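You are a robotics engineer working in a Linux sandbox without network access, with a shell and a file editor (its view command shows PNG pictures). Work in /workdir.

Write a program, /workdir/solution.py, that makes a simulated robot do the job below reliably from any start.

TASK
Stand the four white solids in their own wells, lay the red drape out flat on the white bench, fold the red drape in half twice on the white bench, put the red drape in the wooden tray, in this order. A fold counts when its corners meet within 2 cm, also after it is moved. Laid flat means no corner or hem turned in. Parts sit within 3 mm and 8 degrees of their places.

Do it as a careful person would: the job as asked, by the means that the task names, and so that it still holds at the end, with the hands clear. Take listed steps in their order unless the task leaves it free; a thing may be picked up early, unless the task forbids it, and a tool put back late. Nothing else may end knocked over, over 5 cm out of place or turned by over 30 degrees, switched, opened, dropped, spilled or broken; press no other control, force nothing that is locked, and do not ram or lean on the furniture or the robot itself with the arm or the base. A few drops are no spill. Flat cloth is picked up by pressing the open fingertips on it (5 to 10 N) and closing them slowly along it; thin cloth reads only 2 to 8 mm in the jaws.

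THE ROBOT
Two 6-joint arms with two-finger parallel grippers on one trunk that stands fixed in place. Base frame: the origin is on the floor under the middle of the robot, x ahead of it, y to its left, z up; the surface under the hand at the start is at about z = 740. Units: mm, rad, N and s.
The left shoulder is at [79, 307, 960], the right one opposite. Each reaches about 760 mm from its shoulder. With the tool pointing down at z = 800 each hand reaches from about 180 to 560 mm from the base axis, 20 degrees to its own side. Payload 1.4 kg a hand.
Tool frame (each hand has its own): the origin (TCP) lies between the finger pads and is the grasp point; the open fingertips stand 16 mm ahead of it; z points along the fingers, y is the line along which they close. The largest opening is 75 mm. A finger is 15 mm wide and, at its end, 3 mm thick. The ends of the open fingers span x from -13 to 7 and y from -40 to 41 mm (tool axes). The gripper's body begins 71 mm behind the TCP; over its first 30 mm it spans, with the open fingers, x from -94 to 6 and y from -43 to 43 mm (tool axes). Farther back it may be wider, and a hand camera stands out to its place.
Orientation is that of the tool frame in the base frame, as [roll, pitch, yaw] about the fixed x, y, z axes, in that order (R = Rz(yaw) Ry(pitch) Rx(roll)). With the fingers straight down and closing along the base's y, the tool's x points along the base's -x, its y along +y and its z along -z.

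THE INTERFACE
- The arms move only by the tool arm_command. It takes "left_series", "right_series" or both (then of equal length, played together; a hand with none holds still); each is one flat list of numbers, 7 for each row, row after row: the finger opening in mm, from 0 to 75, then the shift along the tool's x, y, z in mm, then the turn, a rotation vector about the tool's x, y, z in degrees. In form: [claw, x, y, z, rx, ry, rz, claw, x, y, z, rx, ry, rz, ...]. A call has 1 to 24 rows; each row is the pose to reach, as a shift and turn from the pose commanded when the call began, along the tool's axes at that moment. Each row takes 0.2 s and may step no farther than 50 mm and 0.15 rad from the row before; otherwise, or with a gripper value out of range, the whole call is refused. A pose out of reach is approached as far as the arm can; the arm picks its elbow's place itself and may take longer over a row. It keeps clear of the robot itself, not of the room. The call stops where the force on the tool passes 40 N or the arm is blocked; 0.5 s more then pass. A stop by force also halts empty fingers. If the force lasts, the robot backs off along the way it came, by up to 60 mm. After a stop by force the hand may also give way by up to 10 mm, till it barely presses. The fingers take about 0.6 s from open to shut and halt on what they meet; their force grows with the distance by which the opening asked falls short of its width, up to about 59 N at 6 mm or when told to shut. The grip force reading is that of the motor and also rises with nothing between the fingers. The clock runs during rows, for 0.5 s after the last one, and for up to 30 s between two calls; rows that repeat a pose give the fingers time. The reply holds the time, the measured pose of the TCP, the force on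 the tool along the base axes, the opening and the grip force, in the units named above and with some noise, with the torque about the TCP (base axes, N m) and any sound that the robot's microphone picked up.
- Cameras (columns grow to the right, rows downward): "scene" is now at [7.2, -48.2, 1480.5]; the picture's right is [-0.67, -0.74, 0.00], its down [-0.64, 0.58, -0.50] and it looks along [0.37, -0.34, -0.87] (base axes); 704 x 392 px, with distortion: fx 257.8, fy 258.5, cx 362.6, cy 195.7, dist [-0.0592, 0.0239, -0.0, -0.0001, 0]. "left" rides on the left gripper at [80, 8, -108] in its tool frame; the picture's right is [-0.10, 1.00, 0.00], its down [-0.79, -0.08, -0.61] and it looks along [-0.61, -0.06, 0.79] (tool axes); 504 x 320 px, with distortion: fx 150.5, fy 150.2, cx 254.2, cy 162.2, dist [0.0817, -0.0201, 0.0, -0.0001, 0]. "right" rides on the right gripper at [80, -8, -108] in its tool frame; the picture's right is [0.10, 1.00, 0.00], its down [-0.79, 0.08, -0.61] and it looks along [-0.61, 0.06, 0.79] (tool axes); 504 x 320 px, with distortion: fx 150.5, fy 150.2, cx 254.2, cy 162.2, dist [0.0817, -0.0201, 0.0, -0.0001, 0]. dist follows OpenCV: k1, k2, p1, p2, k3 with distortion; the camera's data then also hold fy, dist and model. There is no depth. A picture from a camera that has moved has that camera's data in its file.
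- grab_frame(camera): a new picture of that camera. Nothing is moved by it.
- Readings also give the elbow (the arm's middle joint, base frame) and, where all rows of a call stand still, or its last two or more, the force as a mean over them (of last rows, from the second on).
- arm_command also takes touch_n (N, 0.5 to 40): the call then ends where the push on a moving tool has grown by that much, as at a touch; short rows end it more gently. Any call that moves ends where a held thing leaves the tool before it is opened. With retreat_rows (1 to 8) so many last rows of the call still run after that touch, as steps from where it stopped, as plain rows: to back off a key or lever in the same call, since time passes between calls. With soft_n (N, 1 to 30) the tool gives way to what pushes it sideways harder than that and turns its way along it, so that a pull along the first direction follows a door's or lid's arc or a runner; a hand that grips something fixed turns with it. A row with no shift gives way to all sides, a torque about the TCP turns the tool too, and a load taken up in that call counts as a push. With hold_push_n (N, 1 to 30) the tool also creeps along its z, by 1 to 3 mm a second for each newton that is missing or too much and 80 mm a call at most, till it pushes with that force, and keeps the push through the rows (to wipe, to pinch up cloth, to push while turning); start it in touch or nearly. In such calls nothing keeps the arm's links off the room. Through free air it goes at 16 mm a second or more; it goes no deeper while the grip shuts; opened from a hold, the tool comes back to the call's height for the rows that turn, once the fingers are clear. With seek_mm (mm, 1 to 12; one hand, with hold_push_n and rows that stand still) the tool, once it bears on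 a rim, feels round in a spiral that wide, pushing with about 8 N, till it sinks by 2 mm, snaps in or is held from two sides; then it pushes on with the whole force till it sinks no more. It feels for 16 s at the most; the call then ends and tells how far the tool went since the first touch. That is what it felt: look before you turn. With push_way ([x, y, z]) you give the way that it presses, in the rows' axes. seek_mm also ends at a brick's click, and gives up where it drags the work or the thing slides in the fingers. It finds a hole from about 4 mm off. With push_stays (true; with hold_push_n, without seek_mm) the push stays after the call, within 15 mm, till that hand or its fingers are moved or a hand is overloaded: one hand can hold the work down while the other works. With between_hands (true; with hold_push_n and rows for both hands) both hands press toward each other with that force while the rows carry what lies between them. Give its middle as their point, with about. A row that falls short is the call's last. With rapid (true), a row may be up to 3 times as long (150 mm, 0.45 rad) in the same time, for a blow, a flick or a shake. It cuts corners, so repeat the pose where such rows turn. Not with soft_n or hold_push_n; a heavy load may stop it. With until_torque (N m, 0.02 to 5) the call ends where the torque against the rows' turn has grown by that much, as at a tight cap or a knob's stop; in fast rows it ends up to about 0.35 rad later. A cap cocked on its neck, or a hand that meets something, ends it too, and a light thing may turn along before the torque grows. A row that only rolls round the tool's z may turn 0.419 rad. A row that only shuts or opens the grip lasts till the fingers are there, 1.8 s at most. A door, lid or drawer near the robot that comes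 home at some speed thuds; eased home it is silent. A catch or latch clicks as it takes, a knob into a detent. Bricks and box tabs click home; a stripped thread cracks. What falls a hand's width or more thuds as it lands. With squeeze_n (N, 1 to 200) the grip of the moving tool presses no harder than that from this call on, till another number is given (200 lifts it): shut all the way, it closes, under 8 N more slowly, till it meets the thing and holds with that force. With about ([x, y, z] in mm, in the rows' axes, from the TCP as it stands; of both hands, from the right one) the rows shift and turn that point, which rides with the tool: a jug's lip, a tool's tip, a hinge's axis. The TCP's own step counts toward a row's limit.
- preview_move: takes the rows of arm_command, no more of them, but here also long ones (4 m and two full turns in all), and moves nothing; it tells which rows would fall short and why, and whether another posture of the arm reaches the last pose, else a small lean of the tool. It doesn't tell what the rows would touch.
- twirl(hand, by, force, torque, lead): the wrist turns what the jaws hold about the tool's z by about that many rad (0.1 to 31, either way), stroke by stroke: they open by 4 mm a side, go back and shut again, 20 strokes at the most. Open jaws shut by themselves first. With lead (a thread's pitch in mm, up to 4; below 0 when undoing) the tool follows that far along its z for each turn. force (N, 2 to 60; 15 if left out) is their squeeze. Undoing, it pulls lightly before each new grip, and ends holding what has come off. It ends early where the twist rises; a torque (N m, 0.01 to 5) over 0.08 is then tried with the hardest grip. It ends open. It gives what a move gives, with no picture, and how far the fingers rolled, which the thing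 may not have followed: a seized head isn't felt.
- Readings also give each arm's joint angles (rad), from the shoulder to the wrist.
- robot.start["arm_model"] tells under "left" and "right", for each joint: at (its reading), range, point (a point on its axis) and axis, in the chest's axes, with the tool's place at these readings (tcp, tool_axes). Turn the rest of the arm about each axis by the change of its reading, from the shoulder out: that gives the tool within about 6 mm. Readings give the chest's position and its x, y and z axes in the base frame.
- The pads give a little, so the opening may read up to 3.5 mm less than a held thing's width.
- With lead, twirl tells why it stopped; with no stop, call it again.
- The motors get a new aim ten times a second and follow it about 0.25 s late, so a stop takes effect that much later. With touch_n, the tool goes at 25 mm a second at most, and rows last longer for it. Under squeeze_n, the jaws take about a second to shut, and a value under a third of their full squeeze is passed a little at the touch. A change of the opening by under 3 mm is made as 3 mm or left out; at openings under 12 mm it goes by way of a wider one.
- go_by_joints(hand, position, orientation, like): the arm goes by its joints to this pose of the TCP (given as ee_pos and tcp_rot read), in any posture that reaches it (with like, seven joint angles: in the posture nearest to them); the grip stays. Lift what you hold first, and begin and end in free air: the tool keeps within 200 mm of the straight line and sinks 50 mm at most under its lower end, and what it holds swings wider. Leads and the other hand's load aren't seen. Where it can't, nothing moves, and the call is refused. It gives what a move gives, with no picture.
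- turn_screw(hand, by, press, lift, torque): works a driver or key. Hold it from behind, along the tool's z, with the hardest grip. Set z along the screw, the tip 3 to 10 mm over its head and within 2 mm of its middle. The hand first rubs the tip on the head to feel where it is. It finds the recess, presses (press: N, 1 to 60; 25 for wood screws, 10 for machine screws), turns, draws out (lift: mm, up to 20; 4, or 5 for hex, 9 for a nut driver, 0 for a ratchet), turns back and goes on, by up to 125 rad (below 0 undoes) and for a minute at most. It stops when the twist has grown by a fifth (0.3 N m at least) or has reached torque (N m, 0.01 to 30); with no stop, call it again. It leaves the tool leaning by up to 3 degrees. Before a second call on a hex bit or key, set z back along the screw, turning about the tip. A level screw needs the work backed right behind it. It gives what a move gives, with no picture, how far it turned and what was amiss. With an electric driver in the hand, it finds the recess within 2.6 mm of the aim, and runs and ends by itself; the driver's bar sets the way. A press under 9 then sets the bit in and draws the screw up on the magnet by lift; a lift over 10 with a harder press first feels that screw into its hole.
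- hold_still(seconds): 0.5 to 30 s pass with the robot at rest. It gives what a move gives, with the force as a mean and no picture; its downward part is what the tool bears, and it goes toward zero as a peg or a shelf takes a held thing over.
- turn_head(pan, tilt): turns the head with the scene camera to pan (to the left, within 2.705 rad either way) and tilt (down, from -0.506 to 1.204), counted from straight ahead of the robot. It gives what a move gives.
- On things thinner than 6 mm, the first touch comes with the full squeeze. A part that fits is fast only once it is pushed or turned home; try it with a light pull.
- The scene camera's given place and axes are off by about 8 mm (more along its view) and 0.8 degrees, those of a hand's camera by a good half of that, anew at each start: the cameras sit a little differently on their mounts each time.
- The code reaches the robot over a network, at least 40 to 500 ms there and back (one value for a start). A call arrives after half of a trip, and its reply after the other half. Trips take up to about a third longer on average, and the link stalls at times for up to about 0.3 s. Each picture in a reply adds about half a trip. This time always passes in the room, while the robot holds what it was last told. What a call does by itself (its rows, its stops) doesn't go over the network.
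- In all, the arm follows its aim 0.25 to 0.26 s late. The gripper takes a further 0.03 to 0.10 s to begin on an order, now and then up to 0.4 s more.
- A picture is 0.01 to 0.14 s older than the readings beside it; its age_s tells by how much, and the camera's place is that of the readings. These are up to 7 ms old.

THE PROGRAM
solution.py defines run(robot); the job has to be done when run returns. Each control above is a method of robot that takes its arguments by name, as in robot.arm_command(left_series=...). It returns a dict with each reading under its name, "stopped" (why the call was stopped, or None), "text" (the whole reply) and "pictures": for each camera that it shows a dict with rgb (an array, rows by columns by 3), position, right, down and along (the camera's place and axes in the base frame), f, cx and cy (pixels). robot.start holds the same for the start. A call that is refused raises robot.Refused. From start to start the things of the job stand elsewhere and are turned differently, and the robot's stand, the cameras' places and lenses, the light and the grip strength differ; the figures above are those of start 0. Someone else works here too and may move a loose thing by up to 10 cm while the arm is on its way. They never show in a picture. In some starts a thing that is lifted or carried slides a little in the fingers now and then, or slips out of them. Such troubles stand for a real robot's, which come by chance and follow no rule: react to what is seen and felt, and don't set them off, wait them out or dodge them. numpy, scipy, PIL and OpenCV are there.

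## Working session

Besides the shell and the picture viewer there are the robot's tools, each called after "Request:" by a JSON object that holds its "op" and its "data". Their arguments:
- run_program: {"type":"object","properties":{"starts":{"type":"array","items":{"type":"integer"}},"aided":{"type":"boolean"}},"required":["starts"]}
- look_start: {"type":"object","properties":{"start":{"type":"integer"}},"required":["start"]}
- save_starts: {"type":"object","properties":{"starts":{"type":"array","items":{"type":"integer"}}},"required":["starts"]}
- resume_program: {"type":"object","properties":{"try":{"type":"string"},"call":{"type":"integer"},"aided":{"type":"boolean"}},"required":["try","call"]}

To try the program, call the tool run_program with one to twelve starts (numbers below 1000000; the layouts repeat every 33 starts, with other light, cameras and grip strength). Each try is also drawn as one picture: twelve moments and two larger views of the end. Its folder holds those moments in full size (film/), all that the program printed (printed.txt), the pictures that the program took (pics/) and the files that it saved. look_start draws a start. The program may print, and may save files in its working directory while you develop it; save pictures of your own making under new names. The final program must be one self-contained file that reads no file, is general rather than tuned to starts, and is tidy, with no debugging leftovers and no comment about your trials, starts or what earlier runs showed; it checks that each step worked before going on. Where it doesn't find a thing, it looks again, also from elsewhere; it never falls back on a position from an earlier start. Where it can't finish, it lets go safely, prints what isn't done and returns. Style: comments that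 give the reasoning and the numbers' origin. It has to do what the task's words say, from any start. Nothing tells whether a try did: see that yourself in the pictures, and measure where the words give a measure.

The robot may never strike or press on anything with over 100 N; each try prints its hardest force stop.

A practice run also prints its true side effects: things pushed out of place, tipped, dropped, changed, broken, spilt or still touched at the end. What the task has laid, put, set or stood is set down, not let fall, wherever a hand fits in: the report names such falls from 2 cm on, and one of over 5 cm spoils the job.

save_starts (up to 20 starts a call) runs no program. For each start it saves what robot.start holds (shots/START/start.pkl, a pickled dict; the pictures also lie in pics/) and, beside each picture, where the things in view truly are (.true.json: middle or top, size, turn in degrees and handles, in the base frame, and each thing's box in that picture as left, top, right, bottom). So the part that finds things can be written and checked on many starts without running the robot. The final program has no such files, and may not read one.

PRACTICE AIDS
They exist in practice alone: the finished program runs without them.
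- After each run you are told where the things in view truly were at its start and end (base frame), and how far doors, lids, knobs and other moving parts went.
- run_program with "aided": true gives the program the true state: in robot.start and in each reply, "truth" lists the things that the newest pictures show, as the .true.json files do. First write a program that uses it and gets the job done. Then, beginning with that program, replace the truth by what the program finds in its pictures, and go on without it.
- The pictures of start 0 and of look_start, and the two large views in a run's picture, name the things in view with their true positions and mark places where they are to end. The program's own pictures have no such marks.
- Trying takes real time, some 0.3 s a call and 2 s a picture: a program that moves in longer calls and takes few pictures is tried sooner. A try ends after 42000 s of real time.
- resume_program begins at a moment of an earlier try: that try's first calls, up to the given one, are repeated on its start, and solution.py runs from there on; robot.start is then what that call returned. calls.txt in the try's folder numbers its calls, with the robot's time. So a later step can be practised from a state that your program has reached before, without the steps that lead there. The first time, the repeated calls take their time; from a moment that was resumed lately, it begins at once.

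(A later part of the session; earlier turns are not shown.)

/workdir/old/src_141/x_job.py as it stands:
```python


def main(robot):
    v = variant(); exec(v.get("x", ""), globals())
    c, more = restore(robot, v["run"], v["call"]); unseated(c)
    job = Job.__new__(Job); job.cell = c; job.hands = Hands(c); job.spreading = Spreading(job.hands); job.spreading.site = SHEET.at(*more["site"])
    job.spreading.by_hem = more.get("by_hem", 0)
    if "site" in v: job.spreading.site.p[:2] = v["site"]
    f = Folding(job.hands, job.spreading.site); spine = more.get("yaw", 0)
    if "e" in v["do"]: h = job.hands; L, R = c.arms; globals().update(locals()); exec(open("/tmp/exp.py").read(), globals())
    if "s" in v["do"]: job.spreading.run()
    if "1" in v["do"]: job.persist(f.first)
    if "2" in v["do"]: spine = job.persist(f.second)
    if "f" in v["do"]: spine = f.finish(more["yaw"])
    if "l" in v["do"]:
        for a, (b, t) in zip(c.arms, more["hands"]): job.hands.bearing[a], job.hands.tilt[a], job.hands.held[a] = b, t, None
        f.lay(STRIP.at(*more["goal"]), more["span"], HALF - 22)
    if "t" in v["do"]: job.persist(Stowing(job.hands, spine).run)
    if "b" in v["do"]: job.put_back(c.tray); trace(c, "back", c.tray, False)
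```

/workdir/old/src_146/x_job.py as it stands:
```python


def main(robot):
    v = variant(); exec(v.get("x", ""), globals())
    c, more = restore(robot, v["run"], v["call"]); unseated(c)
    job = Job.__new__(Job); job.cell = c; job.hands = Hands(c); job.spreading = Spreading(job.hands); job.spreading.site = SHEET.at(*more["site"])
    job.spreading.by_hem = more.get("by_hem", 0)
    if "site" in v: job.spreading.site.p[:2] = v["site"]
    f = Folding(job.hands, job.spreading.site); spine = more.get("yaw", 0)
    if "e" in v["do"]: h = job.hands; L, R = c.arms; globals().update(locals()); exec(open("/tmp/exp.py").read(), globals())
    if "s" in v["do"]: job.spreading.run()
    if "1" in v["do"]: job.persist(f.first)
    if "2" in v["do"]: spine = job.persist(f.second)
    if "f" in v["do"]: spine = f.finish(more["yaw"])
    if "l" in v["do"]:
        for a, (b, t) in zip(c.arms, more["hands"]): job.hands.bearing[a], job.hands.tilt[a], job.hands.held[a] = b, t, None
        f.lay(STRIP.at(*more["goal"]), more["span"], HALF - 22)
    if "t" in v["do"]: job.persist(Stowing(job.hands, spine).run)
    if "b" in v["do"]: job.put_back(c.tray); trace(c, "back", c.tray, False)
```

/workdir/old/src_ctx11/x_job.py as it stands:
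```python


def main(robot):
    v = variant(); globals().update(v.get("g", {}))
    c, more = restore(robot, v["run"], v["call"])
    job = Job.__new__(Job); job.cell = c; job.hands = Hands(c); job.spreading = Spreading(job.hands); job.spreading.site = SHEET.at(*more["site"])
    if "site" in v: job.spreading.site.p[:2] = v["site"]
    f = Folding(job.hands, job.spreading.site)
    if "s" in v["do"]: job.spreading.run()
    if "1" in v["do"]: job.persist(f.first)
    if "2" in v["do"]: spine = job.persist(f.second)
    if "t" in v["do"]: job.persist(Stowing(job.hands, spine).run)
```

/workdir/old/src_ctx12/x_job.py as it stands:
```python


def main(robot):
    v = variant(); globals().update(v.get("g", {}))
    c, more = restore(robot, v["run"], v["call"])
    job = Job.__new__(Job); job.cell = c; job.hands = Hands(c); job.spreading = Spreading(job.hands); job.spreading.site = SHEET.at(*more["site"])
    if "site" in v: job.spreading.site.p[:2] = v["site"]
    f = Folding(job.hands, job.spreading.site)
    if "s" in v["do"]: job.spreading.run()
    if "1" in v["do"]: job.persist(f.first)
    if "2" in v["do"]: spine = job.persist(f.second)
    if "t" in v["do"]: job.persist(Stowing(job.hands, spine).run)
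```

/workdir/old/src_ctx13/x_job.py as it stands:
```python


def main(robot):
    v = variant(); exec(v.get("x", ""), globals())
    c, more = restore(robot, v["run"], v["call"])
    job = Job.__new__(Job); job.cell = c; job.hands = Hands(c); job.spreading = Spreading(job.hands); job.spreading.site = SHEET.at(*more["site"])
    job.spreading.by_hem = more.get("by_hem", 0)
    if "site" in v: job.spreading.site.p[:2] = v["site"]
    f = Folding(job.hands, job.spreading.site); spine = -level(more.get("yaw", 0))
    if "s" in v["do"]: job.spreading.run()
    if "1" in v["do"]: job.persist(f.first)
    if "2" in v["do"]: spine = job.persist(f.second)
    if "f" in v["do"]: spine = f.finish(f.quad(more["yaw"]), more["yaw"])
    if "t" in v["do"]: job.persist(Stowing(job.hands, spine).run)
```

Request:
{"op": "run_program", "data": {"starts": [200,201,202,203,204,205,206,207,208,209,210,211], "aided": false}}

```text
start 200: the program ran to its end; ended at 1285 s after 617 calls; force stops 0; side effects: none; picture: runs/168_start200/film.png
truly, at the start (base frame, mm): wooden holder middle [477.0, 643.0, 752.0], turned 172.0 degrees; white cube middle [232.0, 491.0, 770.0], turned -103.0 degrees; white cylinder middle [347.0, 537.0, 780.0], turned -168.0 degrees; white six-sided prism middle [307.0, 627.0, 776.0], turned 104.0 degrees; white ball middle [220.0, 584.0, 774.0], turned -98.0 degrees; red drape middle [452.0, 211.0, 764.0], its own corners [[482.0, 237.0, 741.0], [381.0, 309.0, 741.0], [442.0, 174.0, 742.0], [541.0, 133.0, 741.0]], 22% lying open; white bench top [496.0, 240.0, 740.0], turned 90.0 degrees; drape tray top [363.0, -4.0, 745.0], turned -81.0 degrees; wooden tray middle [363.0, -4.0, 754.0], turned -81.0 degrees; parts board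 middle [254.0, 537.0, 747.0], turned -98.0 degrees
truly, at the end (base frame, mm): wooden holder middle [472.0, 639.0, 752.0], turned 173.0 degrees; white cube middle [514.0, 672.0, 770.0], turned -9.0 degrees; white cylinder middle [504.0, 596.0, 783.0], turned -166.0 degrees; white six-sided prism middle [428.0, 606.0, 779.0], turned 112.0 degrees; white ball middle [439.0, 682.0, 781.0], turned -114.0 degrees; red drape middle [370.0, -21.0, 747.0], its own corners [[475.0, -104.0, 748.0], [472.0, -101.0, 749.0], [474.0, -104.0, 746.0], [474.0, -101.0, 747.0]], 26% lying open; white bench top [496.0, 240.0, 740.0], turned 90.0 degrees; drape tray top [361.0, -4.0, 745.0], turned -80.0 degrees; parts board middle [253.0, 538.0, 747.0], turned -98.0 degrees
The solids sit in their wells.
Lay 1: 25% of the drape lies open.
Lay 2: 47% of the drape lies open.
Lay 3: 65% of the drape lies open.
Lay 4: 69% of the drape lies open.
Lay 5: 66% of the drape lies open.
Lay 6: 70% of the drape lies open.
Lay 7: 64% of the drape lies open.
Lay 8: 74% of the drape lies open.
Lay 9, by a hem: 75% of the drape lies open.
The drape lies flat, with sides of [390. 394. 384. 389.] mm.
The fold's sides are off by 7 mm, its corners by [4. 2. 1. 4.] mm.
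The fold's sides are off by 2 mm, its corners by [1. 1. 5. 5.] mm.
The fold's sides are off by 6 mm, its corners by [4. 2. 6. 2.] mm.
All steps are done.

start 201: the program ran to its end; ended at 2455 s after 1234 calls; force stops 0; side effects: none; picture: runs/168_start201/film.png
truly, at the start (base frame, mm): wooden holder middle [518.0, 488.0, 752.0], turned 123.0 degrees; white cube middle [228.0, 381.0, 770.0], turned -77.0 degrees; white cylinder middle [336.0, 377.0, 783.0], turned 109.0 degrees; white six-sided prism middle [278.0, 503.0, 779.0], turned -68.0 degrees; white ball middle [208.0, 463.0, 774.0], turned -77.0 degrees; red drape middle [380.0, 122.0, 759.0], its own corners [[412.0, 155.0, 741.0], [303.0, 226.0, 741.0], [370.0, 54.0, 741.0], [491.0, 42.0, 741.0]], 25% lying open; white bench top [496.0, 140.0, 740.0], turned 90.0 degrees; drape tray top [344.0, -281.0, 745.0], turned -92.0 degrees; parts board middle [257.0, 431.0, 747.0], turned -77.0 degrees; wooden tray middle [344.0, -281.0, 754.0], turned -92.0 degrees
truly, at the end (base frame, mm): wooden holder middle [514.0, 487.0, 752.0], turned 122.0 degrees; white cube middle [566.0, 473.0, 770.0], turned 32.0 degrees; white cylinder middle [501.0, 434.0, 783.0], turned 95.0 degrees; white six-sided prism middle [461.0, 500.0, 779.0], turned -59.0 degrees; white ball middle [526.0, 539.0, 781.0], turned -60.0 degrees; red drape middle [359.0, -286.0, 747.0], its own corners [[443.0, -382.0, 761.0], [447.0, -384.0, 747.0], [448.0, -387.0, 748.0], [434.0, -375.0, 760.0]], 26% lying open; white bench top [496.0, 140.0, 740.0], turned 90.0 degrees; drape tray top [343.0, -278.0, 745.0], turned -92.0 degrees; parts board middle [257.0, 430.0, 747.0], turned -77.0 degrees
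The solids sit in their wells.
Lay 1: 24% of the drape lies open.
Lay 2, by a hem: 67% of the drape lies open.
The drape lies flat, with sides of [388. 395. 388. 391.] mm.
The fold's sides are off by 8 mm, its corners by [6. 3. 4. 5.] mm.
The fold's sides are off by 2 mm, its corners by [1. 2. 4. 8.] mm.
The fold's sides are off by 11 mm, its corners by [ 7.  2.  2. 10.] mm.
Laying the drape out again: the corners of the fold do not meet.
Lay 4: 26% of the drape lies open.
Lay 5: 34% of the drape lies open.
Lay 6: 50% of the drape lies open.
Lay 7: 56% of the drape lies open.
Lay 8: 65% of the drape lies open.
Lay 9: 61% of the drape lies open.
Lay 10: 68% of the drape lies open.
Lay 11: 65% of the drape lies open.
Lay 12: 68% of the drape lies open.
Lay 13: 68% of the drape lies open.
Lay 14: 68% of the drape lies open.
Lay 15: 70% of the drape lies open.
Lay 16, by a hem: 81% of the drape lies open.
Lay 17: 92% of the drape lies open.
Lay 18, by a hem: 69% of the drape lies open.
Lay 19: 97% of the drape lies open.
Lay 20, by a hem: 69% of the drape lies open.
Lay 21: 98% of the drape lies open.
Lay 22, by a hem: 69% of the drape lies open.
The drape lies flat, with sides of [390. 390. 387. 389.] mm.
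The fold's sides are off by 6 mm, its corners by [2. 4. 2. 2.] mm.
The fold's sides are off by 6 mm, its corners by [4. 1. 2. 9.] mm.
The fold's sides are off by 9 mm, its corners by [4. 4. 4. 3.] mm.
All steps are done.

start 202: the program ran to its end; ended at 899 s after 450 calls; force stops 0; side effects: none; picture: runs/168_start202/film.png
truly, at the start (base frame, mm): wooden holder middle [675.0, -124.0, 752.0], turned -144.0 degrees; white cube middle [500.0, 125.0, 770.0], turned -140.0 degrees; white cylinder middle [552.0, 65.0, 783.0], turned -140.0 degrees; white six-sided prism middle [616.0, 119.0, 779.0], turned -140.0 degrees; white ball middle [564.0, 180.0, 774.0], turned -140.0 degrees; red drape middle [442.0, -210.0, 760.0], its own corners [[471.0, -201.0, 743.0], [428.0, -83.0, 741.0], [404.0, -267.0, 741.0], [458.0, -322.0, 741.0]], 24% lying open; white bench top [485.0, -287.0, 740.0], turned 45.0 degrees; wooden tray middle [97.0, -487.0, 754.0], turned -133.0 degrees; parts board middle [558.0, 122.0, 747.0], turned -140.0 degrees
truly, at the end (base frame, mm): wooden holder middle [657.0, -137.0, 752.0], turned -144.0 degrees; white cube middle [666.0, -84.0, 770.0], turned -145.0 degrees; white cylinder middle [711.0, -145.0, 783.0], turned -137.0 degrees; white six-sided prism middle [517.0, 15.0, 762.0], turned -26.0 degrees; white ball middle [604.0, -128.0, 781.0], turned -99.0 degrees; red drape middle [290.0, -293.0, 755.0], its own corners [[270.0, -274.0, 741.0], [152.0, -308.0, 741.0], [360.0, -324.0, 741.0], [416.0, -255.0, 741.0]], 25% lying open; white bench top [485.0, -287.0, 740.0], turned 45.0 degrees; drape tray top [97.0, -487.0, 745.0], turned -133.0 degrees; wooden tray middle [97.0, -487.0,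 754.0], turned -133.0 degrees
Looking for the six-sided prism again: it has slipped out.
Giving this up: the holder could not be shifted.
Not done: stand the solids in their wells; lay the drape out flat; fold the drape twice; put the drape in the tray.

start 203: the program ran to its end; ended at 953 s after 493 calls; force stops 0; side effects: none; picture: runs/168_start203/film.png
truly, at the start (base frame, mm): wooden holder middle [525.0, 409.0, 752.0], turned 157.0 degrees; white cube middle [226.0, 429.0, 770.0], turned -84.0 degrees; white cylinder middle [306.0, 437.0, 783.0], turned -84.0 degrees; white six-sided prism middle [318.0, 531.0, 779.0], turned -72.0 degrees; white ball middle [217.0, 512.0, 774.0], turned -84.0 degrees; red drape middle [380.0, 161.0, 762.0], its own corners [[400.0, 188.0, 740.0], [295.0, 250.0, 741.0], [379.0, 95.0, 741.0], [499.0, 101.0, 743.0]], 23% lying open; white bench top [496.0, 140.0, 740.0], turned 90.0 degrees; drape tray top [319.0, -105.0, 745.0], turned -96.0 degrees; wooden tray middle [319.0, -105.0, 754.0], turned -96.0 degrees; parts board middle [261.0, 475.0, 747.0], turned -84.0 degrees
truly, at the end (base frame, mm): wooden holder middle [522.0, 409.0, 752.0], turned 157.0 degrees; white cube middle [571.0, 429.0, 770.0], turned 158.0 degrees; white cylinder middle [542.0, 360.0, 783.0], turned -136.0 degrees; white six-sided prism middle [472.0, 390.0, 779.0], turned -82.0 degrees; white ball middle [502.0, 459.0, 781.0], turned 6.0 degrees; red drape middle [332.0, -107.0, 747.0], its own corners [[416.0, -203.0, 748.0], [422.0, -206.0, 750.0], [415.0, -211.0, 746.0], [419.0, -209.0, 746.0]], 26% lying open; white bench top [496.0, 140.0, 740.0], turned 90.0 degrees; drape tray top [320.0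, -105.0, 745.0], turned -96.0 degrees; parts board middle [261.0, 474.0, 747.0], turned -84.0 degrees
The solids sit in their wells.
Lay 1: 22% of the drape lies open.
Lay 2, by a hem: 73% of the drape lies open.
The drape lies flat, with sides of [385. 395. 388. 390.] mm.
The fold's sides are off by 6 mm, its corners by [1. 4. 2. 2.] mm.
The fold's sides are off by 4 mm, its corners by [2. 2. 3. 4.] mm.
The fold's sides are off by 7 mm, its corners by [ 4.  2. -2.  3.] mm.
All steps are done.

start 204: the program ran to its end; ended at 1983 s after 963 calls; force stops 0; side effects: none; picture: runs/168_start204/film.png
truly, at the start (base frame, mm): wooden holder middle [494.0, 431.0, 752.0], turned -25.0 degrees; white cube middle [221.0, 424.0, 770.0], turned -101.0 degrees; white cylinder middle [289.0, 375.0, 783.0], turned 150.0 degrees; white six-sided prism middle [345.0, 509.0, 779.0], turned 170.0 degrees; white ball middle [238.0, 506.0, 774.0], turned -101.0 degrees; red drape middle [393.0, 151.0, 759.0], its own corners [[430.0, 183.0, 740.0], [327.0, 264.0, 741.0], [404.0, 106.0, 741.0], [517.0, 75.0, 741.0]], 22% lying open; white bench top [496.0, 140.0, 740.0], turned 90.0 degrees; drape tray top [375.0, -179.0, 745.0], turned -82.0 degrees; parts board middle [269.0, 457.0, 747.0], turned -101.0 degrees; wooden tray middle [375.0, -179.0, 754.0], turned -82.0 degrees
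truly, at the end (base frame, mm): wooden holder middle [493.0, 431.0, 752.0], turned -25.0 degrees; white cube middle [443.0, 412.0, 770.0], turned 154.0 degrees; white cylinder middle [476.0, 481.0, 783.0], turned 108.0 degrees; white six-sided prism middle [544.0, 448.0, 779.0], turned 154.0 degrees; white ball middle [511.0, 380.0, 781.0], turned 112.0 degrees; red drape middle [380.0, -193.0, 747.0], its own corners [[506.0, -239.0, 749.0], [505.0, -235.0, 749.0], [505.0, -237.0, 746.0], [503.0, -240.0, 750.0]], 26% lying open; white bench top [496.0, 140.0, 740.0], turned 90.0 degrees; drape tray top [368.0, -197.0, 745.0], turned -66.0 degrees; parts board middle [267.0, 458.0, 747.0], turned -101.0 degrees
The solids sit in their wells.
Lay 1: 21% of the drape lies open.
Lay 2: 53% of the drape lies open.
Lay 3, by a hem: 80% of the drape lies open.
Lay 4: 93% of the drape lies open.
Lay 5, by a hem: 70% of the drape lies open.
Lay 6: 99% of the drape lies open.
Lay 7, by a hem: 70% of the drape lies open.
Lay 8: 93% of the drape lies open.
Lay 9, by a hem: 71% of the drape lies open.
The drape lies flat, with sides of [386. 396. 393. 394.] mm.
The fold's sides are off by 6 mm, its corners by [3. 3. 2. 6.] mm.
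The fold's sides are off by 33 mm, its corners by [13. -1.  4.  1.] mm.
Laying the drape out again: the corners of the fold do not meet.
Lay 11: 27% of the drape lies open.
Lay 12: 45% of the drape lies open.
Lay 13, by a hem: 80% of the drape lies open.
The drape lies flat, with sides of [394. 393. 387. 393.] mm.
The fold's sides are off by 7 mm, its corners by [3. 3. 3. 2.] mm.
The fold's sides are off by 4 mm, its corners by [3. 1. 4. 6.] mm.
The fold's sides are off by 7 mm, its corners by [5. 4. 2. 2.] mm.
All steps are done.

start 205: the program ran to its end; ended at 2815 s after 1196 calls; force stops 2, the hardest at 56 N; side effects: none; picture: runs/168_start205/film.png
truly, at the start (base frame, mm): wooden holder middle [627.0, -114.0, 752.0], turned 38.0 degrees; white cube middle [450.0, 145.0, 770.0], turned -162.0 degrees; white cylinder middle [475.0, 69.0, 783.0], turned -162.0 degrees; white six-sided prism middle [555.0, 95.0, 779.0], turned -162.0 degrees; white ball middle [530.0, 171.0, 774.0], turned -162.0 degrees; red drape middle [311.0, -259.0, 759.0], its own corners [[362.0, -270.0, 741.0], [337.0, -134.0, 741.0], [288.0, -278.0, 741.0], [317.0, -384.0, 741.0]], 24% lying open; white bench top [414.0, -287.0, 740.0], turned 45.0 degrees; wooden tray middle [82.0, -457.0, 754.0], turned -147.0 degrees; parts board middle [502.0, 120.0, 747.0], turned -162.0 degrees
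truly, at the end (base frame, mm): wooden holder middle [736.0, 25.0, 752.0], turned 33.0 degrees; white cube middle [725.0, -28.0, 770.0], turned -147.0 degrees; white cylinder middle [687.0, 36.0, 786.0], turned 168.0 degrees; white six-sided prism middle [746.0, 77.0, 779.0], turned -147.0 degrees; white ball middle [788.0, 14.0, 781.0], turned 146.0 degrees; red drape middle [99.0, -444.0, 749.0], its own corners [[234.0, -467.0, 746.0], [223.0, -470.0, 755.0], [223.0, -463.0, 756.0], [227.0, -466.0, 747.0]], 25% lying open; white bench top [414.0, -287.0, 740.0], turned 45.0 degrees; drape tray top [85.0, -457.0, 745.0], turned -146.0 degrees; wooden tray middle [85.0, -457.0, 754.0], turned -146.0 degrees
Looking from where the left arm stopped: left hand out of reach, approached as far as the arm can: row 14 (row 14: the arm would meet the robot's body; short by 5.0 mm and 0.017 rad)
Looking for the ball again: it is not where it was seen.
The solids sit in their wells.
Lay 1: 23% of the drape lies open.
Taking the drape anew: right hand out of reach, approached as far as the arm can: row 10 (row 10: the arm would meet the other arm; short by 3.0 mm and 0.0 rad).
Lay 2: 22% of the drape lies open.
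Lay 3: 37% of the drape lies open.
Lay 4: 37% of the drape lies open.
Lay 5: 58% of the drape lies open.
Lay 6: 70% of the drape lies open.
Lay 7, by a hem: 79% of the drape lies open.
Taking the drape anew: the drape has slipped from the fingers.
Lay 8: 87% of the drape lies open.
Lay 9: 63% of the drape lies open.
Lay 10, by a hem: 64% of the drape lies open.
Taking the drape anew: stopped in row 4 (left hand): the force on the tool passed its limit at 56 N (the readings are from after the stop); the commanded pose is now the measured one.
The drape lies flat, with sides of [388. 382. 390. 389.] mm.
The fold's sides are off by 8 mm, its corners by [3. 2. 5. 1.] mm.
The fold's sides are off by 6 mm, its corners by [2. 5. 3. 7.] mm.
The fold's sides are off by 18 mm, its corners by [ 5.  5.  4. 10.] mm.
Laying the drape out again: the corners of the fold do not meet.
Lay 13: 24% of the drape lies open.
Lay 14: 29% of the drape lies open.
Lay 15: 45% of the drape lies open.
Lay 16: 37% of the drape lies open.
Lay 17: 38% of the drape lies open.
Lay 18: 39% of the drape lies open.
Lay 19: 41% of the drape lies open.
Lay 20: 42% of the drape lies open.
Lay 21: 40% of the drape lies open.
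Lay 22: 59% of the drape lies open.
Lay 23, by a hem: 81% of the drape lies open.
The drape lies flat, with sides of [398. 397. 390. 399.] mm.
The fold's sides are off by 7 mm, its corners by [5. 4. 3. 1.] mm.
The fold's sides are off by 5 mm, its corners by [ 3.  9.  5. 11.] mm.
The fold's sides are off by 17 mm, its corners by [4. 9. 8. 3.] mm.
Giving this up: the holder could not be shifted.
All steps are done.

start 206: the program ran to its end; ended at 1432 s after 724 calls; force stops 0; side effects: none; picture: runs/168_start206/film.png
truly, at the start (base frame, mm): wooden holder middle [496.0, 481.0, 752.0], turned 59.0 degrees; white cube middle [223.0, 565.0, 770.0], turned -101.0 degrees; white cylinder middle [326.0, 507.0, 783.0], turned 50.0 degrees; white six-sided prism middle [318.0, 632.0, 779.0], turned -101.0 degrees; white ball middle [239.0, 647.0, 774.0], turned -101.0 degrees; red drape middle [423.0, 198.0, 763.0], its own corners [[479.0, 216.0, 741.0], [354.0, 290.0, 741.0], [411.0, 168.0, 741.0], [533.0, 114.0, 745.0]], 20% lying open; drape tray top [358.0, -39.0, 745.0], turned -81.0 degrees; wooden tray middle [358.0, -39.0, 754.0], turned -81.0 degrees; parts board middle [270.0, 598.0, 747.0], turned -101.0 degrees
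truly, at the end (base frame, mm): wooden holder middle [491.0, 480.0, 752.0], turned 60.0 degrees; white cube middle [505.0, 428.0, 770.0], turned -30.0 degrees; white cylinder middle [439.0, 468.0, 783.0], turned 41.0 degrees; white six-sided prism middle [478.0, 533.0, 779.0], turned 179.0 degrees; white ball middle [543.0, 494.0, 781.0], turned -130.0 degrees; red drape middle [379.0, -51.0, 748.0], its own corners [[477.0, -141.0, 748.0], [479.0, -140.0, 752.0], [481.0, -140.0, 753.0], [477.0, -134.0, 748.0]], 26% lying open; white bench top [496.0, 240.0, 740.0], turned 90.0 degrees; drape tray top [360.0, -39.0, 745.0], turned -82.0 degrees; parts board middle [272.0, 597.0, 747.0], turned -101.0 degrees
The solids sit in their wells.
Lay 1: 21% of the drape lies open.
Lay 2: 52% of the drape lies open.
Lay 3: 74% of the drape lies open.
Lay 4: 75% of the drape lies open.
Lay 5: 63% of the drape lies open.
Lay 6: 62% of the drape lies open.
Lay 7, by a hem: 73% of the drape lies open.
Lay 8: 94% of the drape lies open.
Lay 9, by a hem: 70% of the drape lies open.
Lay 10: 95% of the drape lies open.
Lay 11, by a hem: 69% of the drape lies open.
The drape lies flat, with sides of [397. 394. 384. 393.] mm.
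The fold's sides are off by 7 mm, its corners by [5. 1. 4. 1.] mm.
The fold's sides are off by 4 mm, its corners by [3. 0. 3. 1.] mm.
The fold's sides are off by 4 mm, its corners by [ 3.  2.  1. -0.] mm.
All steps are done.

start 207: the program ran to its end; ended at 1152 s after 608 calls; force stops 0; side effects: none; picture: runs/168_start207/film.png
truly, at the start (base frame, mm): wooden holder middle [477.0, 417.0, 752.0], turned -177.0 degrees; white cube middle [301.0, 442.0, 770.0], turned -180.0 degrees; white cylinder middle [270.0, 332.0, 764.0], turned 174.0 degrees; white six-sided prism middle [282.0, 503.0, 779.0], turned -89.0 degrees; white ball middle [202.0, 502.0, 774.0], turned -89.0 degrees; red drape middle [388.0, 149.0, 761.0], its own corners [[428.0, 183.0, 741.0], [303.0, 241.0, 741.0], [376.0, 89.0, 741.0], [492.0, 74.0, 741.0]], 22% lying open; white bench top [496.0, 140.0, 740.0], turned 90.0 degrees; drape tray top [376.0, -105.0, 745.0], turned -85.0 degrees; parts board middle [242.0, 460.0, 747.0], turned -89.0 degrees; wooden tray middle [376.0, -105.0, 754.0], turned -85.0 degrees
truly, at the end (base frame, mm): wooden holder middle [475.0, 417.0, 752.0], turned -176.0 degrees; white cube middle [509.0, 461.0, 776.0], turned 94.0 degrees; white cylinder middle [516.0, 382.0, 783.0], turned -89.0 degrees; white six-sided prism middle [439.0, 377.0, 779.0], turned -114.0 degrees; white ball middle [434.0, 453.0, 781.0], turned -165.0 degrees; red drape middle [382.0, -110.0, 747.0], its own corners [[491.0, -189.0, 753.0], [488.0, -188.0, 747.0], [488.0, -190.0, 746.0], [487.0, -191.0, 746.0]], 26% lying open; white bench top [496.0, 140.0, 740.0], turned 90.0 degrees; drape tray top [373.0, -97.0, 745.0], turned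 -84.0 degrees; parts board middle [242.0, 460.0, 747.0], turned -89.0 degrees
Looking for the cube again: it has slipped out.
Looking for the cylinder again: it is not where it was seen.
The solids sit in their wells.
Lay 1: 21% of the drape lies open.
Lay 2, by a hem: 63% of the drape lies open.
Lay 3: 92% of the drape lies open.
Lay 4, by a hem: 70% of the drape lies open.
The drape lies flat, with sides of [386. 391. 382. 398.] mm.
The fold's sides are off by 6 mm, its corners by [-0.  1.  3.  4.] mm.
The fold's sides are off by 1 mm, its corners by [3. 2. 3. 2.] mm.
The fold's sides are off by 4 mm, its corners by [4. 1. 0. 1.] mm.
All steps are done.

start 208: the program ran to its end; ended at 1223 s after 518 calls; force stops 0; side effects: none; picture: runs/168_start208/film.png
truly, at the start (base frame, mm): wooden holder middle [518.0, 482.0, 752.0], turned -74.0 degrees; white cube middle [252.0, 510.0, 770.0], turned -114.0 degrees; white cylinder middle [325.0, 478.0, 783.0], turned -114.0 degrees; white six-sided prism middle [331.0, 599.0, 779.0], turned -84.0 degrees; white ball middle [183.0, 595.0, 764.0], turned -114.0 degrees; red drape middle [355.0, 187.0, 759.0], its own corners [[380.0, 223.0, 741.0], [259.0, 276.0, 741.0], [375.0, 142.0, 741.0], [458.0, 123.0, 741.0]], 24% lying open; white bench top [496.0, 190.0, 740.0], turned 90.0 degrees; drape tray top [387.0, -94.0, 745.0], turned -81.0 degrees; wooden tray middle [387.0, -94.0, 754.0], turned -81.0 degrees; parts board middle [305.0, 532.0, 747.0], turned -114.0 degrees
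truly, at the end (base frame, mm): wooden holder middle [514.0, 480.0, 752.0], turned -73.0 degrees; white cube middle [467.0, 506.0, 770.0], turned 17.0 degrees; white cylinder middle [540.0, 528.0, 783.0], turned -140.0 degrees; white six-sided prism middle [563.0, 456.0, 779.0], turned -73.0 degrees; white ball middle [489.0, 433.0, 781.0], turned -67.0 degrees; red drape middle [387.0, -107.0, 748.0], its own corners [[496.0, -182.0, 750.0], [494.0, -185.0, 747.0], [496.0, -185.0, 746.0], [496.0, -182.0, 746.0]], 26% lying open; white bench top [496.0, 190.0, 740.0], turned 90.0 degrees; drape tray top [378.0, -95.0, 745.0], turned -79.0 degrees; parts board middle [305.0, 532.0, 747.0], turned -114.0 degrees
The solids sit in their wells.
Lay 1: 23% of the drape lies open.
Lay 2, by a hem: 64% of the drape lies open.
Lay 3: 93% of the drape lies open.
Lay 4, by a hem: 69% of the drape lies open.
The drape lies flat, with sides of [390. 391. 388. 390.] mm.
The fold's sides are off by 4 mm, its corners by [4. 4. 3. 5.] mm.
The fold's sides are off by 2 mm, its corners by [2. 3. 3. 5.] mm.
The fold's sides are off by 5 mm, its corners by [5. 5. 0. 3.] mm.
All steps are done.

start 209: the program ran to its end; ended at 1376 s after 604 calls; force stops 0; side effects: none; picture: runs/168_start209/film.png
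truly, at the start (base frame, mm): wooden holder middle [488.0, 548.0, 752.0], turned -85.0 degrees; white cube middle [242.0, 462.0, 768.0], turned -160.0 degrees; white cylinder middle [314.0, 492.0, 783.0], turned -144.0 degrees; white six-sided prism middle [353.0, 572.0, 776.0], turned 12.0 degrees; white ball middle [222.0, 594.0, 774.0], turned -88.0 degrees; red drape middle [423.0, 275.0, 759.0], its own corners [[461.0, 298.0, 740.0], [354.0, 370.0, 741.0], [413.0, 244.0, 743.0], [533.0, 193.0, 741.0]], 21% lying open; white bench top [496.0, 240.0, 740.0], turned 90.0 degrees; drape tray top [355.0, -187.0, 745.0], turned -96.0 degrees; parts board middle [263.0, 554.0, 747.0], turned -88.0 degrees; wooden tray middle [355.0, -187.0, 754.0], turned -96.0 degrees
truly, at the end (base frame, mm): wooden holder middle [488.0, 548.0, 752.0], turned -84.0 degrees; white cube middle [446.0, 581.0, 770.0], turned -174.0 degrees; white cylinder middle [521.0, 589.0, 783.0], turned -173.0 degrees; white six-sided prism middle [528.0, 514.0, 779.0], turned 35.0 degrees; white ball middle [453.0, 506.0, 781.0], turned -28.0 degrees; red drape middle [360.0, -201.0, 747.0], its own corners [[441.0, -307.0, 750.0], [442.0, -303.0, 747.0], [438.0, -312.0, 747.0], [437.0, -309.0, 746.0]], 26% lying open; white bench top [496.0, 240.0, 740.0], turned 90.0 degrees; drape tray top [349.0, -187.0, 745.0], turned -96.0 degrees; parts board middle [262.0, 555.0, 747.0], turned -88.0 degrees
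The solids sit in their wells.
Lay 1: 21% of the drape lies open.
Lay 2: 51% of the drape lies open.
Lay 3: 66% of the drape lies open.
Lay 4: 69% of the drape lies open.
Lay 5: 84% of the drape lies open.
Lay 6, by a hem: 84% of the drape lies open.
Lay 7: 98% of the drape lies open.
Lay 8: 70% of the drape lies open.
Lay 9, by a hem: 70% of the drape lies open.
The drape lies flat, with sides of [392. 398. 390. 387.] mm.
The fold's sides are off by 7 mm, its corners by [3. 1. 3. 2.] mm.
The fold's sides are off by 7 mm, its corners by [2. 4. 4. 3.] mm.
The fold's sides are off by 7 mm, its corners by [2. 6. 2. 2.] mm.
All steps are done.

start 210: the program ran to its end; ended at 415 s after 210 calls; force stops 1, the hardest at 43 N; side effects: none; picture: runs/168_start210/film.png
truly, at the start (base frame, mm): wooden holder middle [694.0, -6.0, 752.0], turned -88.0 degrees; white cube middle [471.0, 70.0, 770.0], turned 42.0 degrees; white cylinder middle [548.0, 86.0, 783.0], turned 43.0 degrees; white six-sided prism middle [617.0, 148.0, 776.0], turned 62.0 degrees; white ball middle [525.0, 169.0, 774.0], turned -136.0 degrees; red drape middle [408.0, -255.0, 760.0], its own corners [[449.0, -245.0, 741.0], [424.0, -126.0, 741.0], [361.0, -336.0, 741.0], [459.0, -386.0, 741.0]], 25% lying open; white bench top [485.0, -287.0, 740.0], turned 45.0 degrees; wooden tray middle [138.0, -466.0, 754.0], turned -143.0 degrees; parts board middle [523.0, 111.0, 747.0], turned -136.0 degrees
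truly, at the end (base frame, mm): wooden holder middle [708.0, -11.0, 752.0], turned -89.0 degrees; white cube middle [471.0, 70.0, 770.0], turned 42.0 degrees; white cylinder middle [548.0, 86.0, 783.0], turned 43.0 degrees; white six-sided prism middle [617.0, 148.0, 776.0], turned 62.0 degrees; white ball middle [525.0, 169.0, 774.0], turned -136.0 degrees; red drape middle [408.0, -255.0, 760.0], its own corners [[449.0, -245.0, 741.0], [422.0, -124.0, 741.0], [361.0, -336.0, 741.0], [459.0, -386.0, 741.0]], 25% lying open; drape tray top [138.0, -466.0, 745.0], turned -143.0 degrees; wooden tray middle [138.0, -466.0, 754.0], turned -143.0 degrees
Giving this up: the holder could not be shifted.
Shifting the holder was stopped: stopped in row 2 (right hand): the force on the tool passed its limit at 43 N (the readings are from after the stop); the commanded pose is now the measured one
Not done: stand the solids in their wells; lay the drape out flat; fold the drape twice; put the drape in the tray.

start 211: the program ran to its end; ended at 1053 s after 497 calls; force stops 0; side effects: none; picture: runs/168_start211/film.png
truly, at the start (base frame, mm): wooden holder middle [520.0, 469.0, 752.0], turned -16.0 degrees; white cube middle [220.0, 420.0, 770.0], turned -90.0 degrees; white cylinder middle [300.0, 421.0, 783.0], turned -90.0 degrees; white six-sided prism middle [321.0, 556.0, 776.0], turned -94.0 degrees; white ball middle [219.0, 504.0, 774.0], turned -90.0 degrees; red drape middle [450.0, 168.0, 758.0], its own corners [[489.0, 214.0, 741.0], [359.0, 281.0, 741.0], [456.0, 122.0, 743.0], [552.0, 99.0, 741.0]], 24% lying open; drape tray top [337.0, -213.0, 745.0], turned -81.0 degrees; parts board middle [259.0, 462.0, 747.0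], turned -90.0 degrees; wooden tray middle [337.0, -213.0, 754.0], turned -81.0 degrees
truly, at the end (base frame, mm): wooden holder middle [519.0, 469.0, 752.0], turned -15.0 degrees; white cube middle [471.0, 442.0, 770.0], turned 164.0 degrees; white cylinder middle [492.0, 516.0, 783.0], turned -117.0 degrees; white six-sided prism middle [565.0, 496.0, 779.0], turned -136.0 degrees; white ball middle [545.0, 423.0, 781.0], turned 166.0 degrees; red drape middle [349.0, -217.0, 747.0], its own corners [[458.0, -296.0, 753.0], [459.0, -296.0, 747.0], [456.0, -289.0, 746.0], [456.0, -292.0, 746.0]], 26% lying open; white bench top [496.0, 140.0, 740.0], turned 90.0 degrees; drape tray top [335.0, -216.0, 745.0], turned -80.0 degrees; parts board middle [260.0, 462.0, 747.0], turned -89.0 degrees
The solids sit in their wells.
Lay 1: 25% of the drape lies open.
Lay 2, by a hem: 65% of the drape lies open.
Lay 3: 94% of the drape lies open.
Lay 4, by a hem: 69% of the drape lies open.
The drape lies flat, with sides of [392. 398. 387. 392.] mm.
The fold's sides are off by 7 mm, its corners by [2. 0. 3. 3.] mm.
The fold's sides are off by 9 mm, its corners by [9. 2. 2. 5.] mm.
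The fold's sides are off by 8 mm, its corners by [8. 3. 1. 1.] mm.
All steps are done.
```

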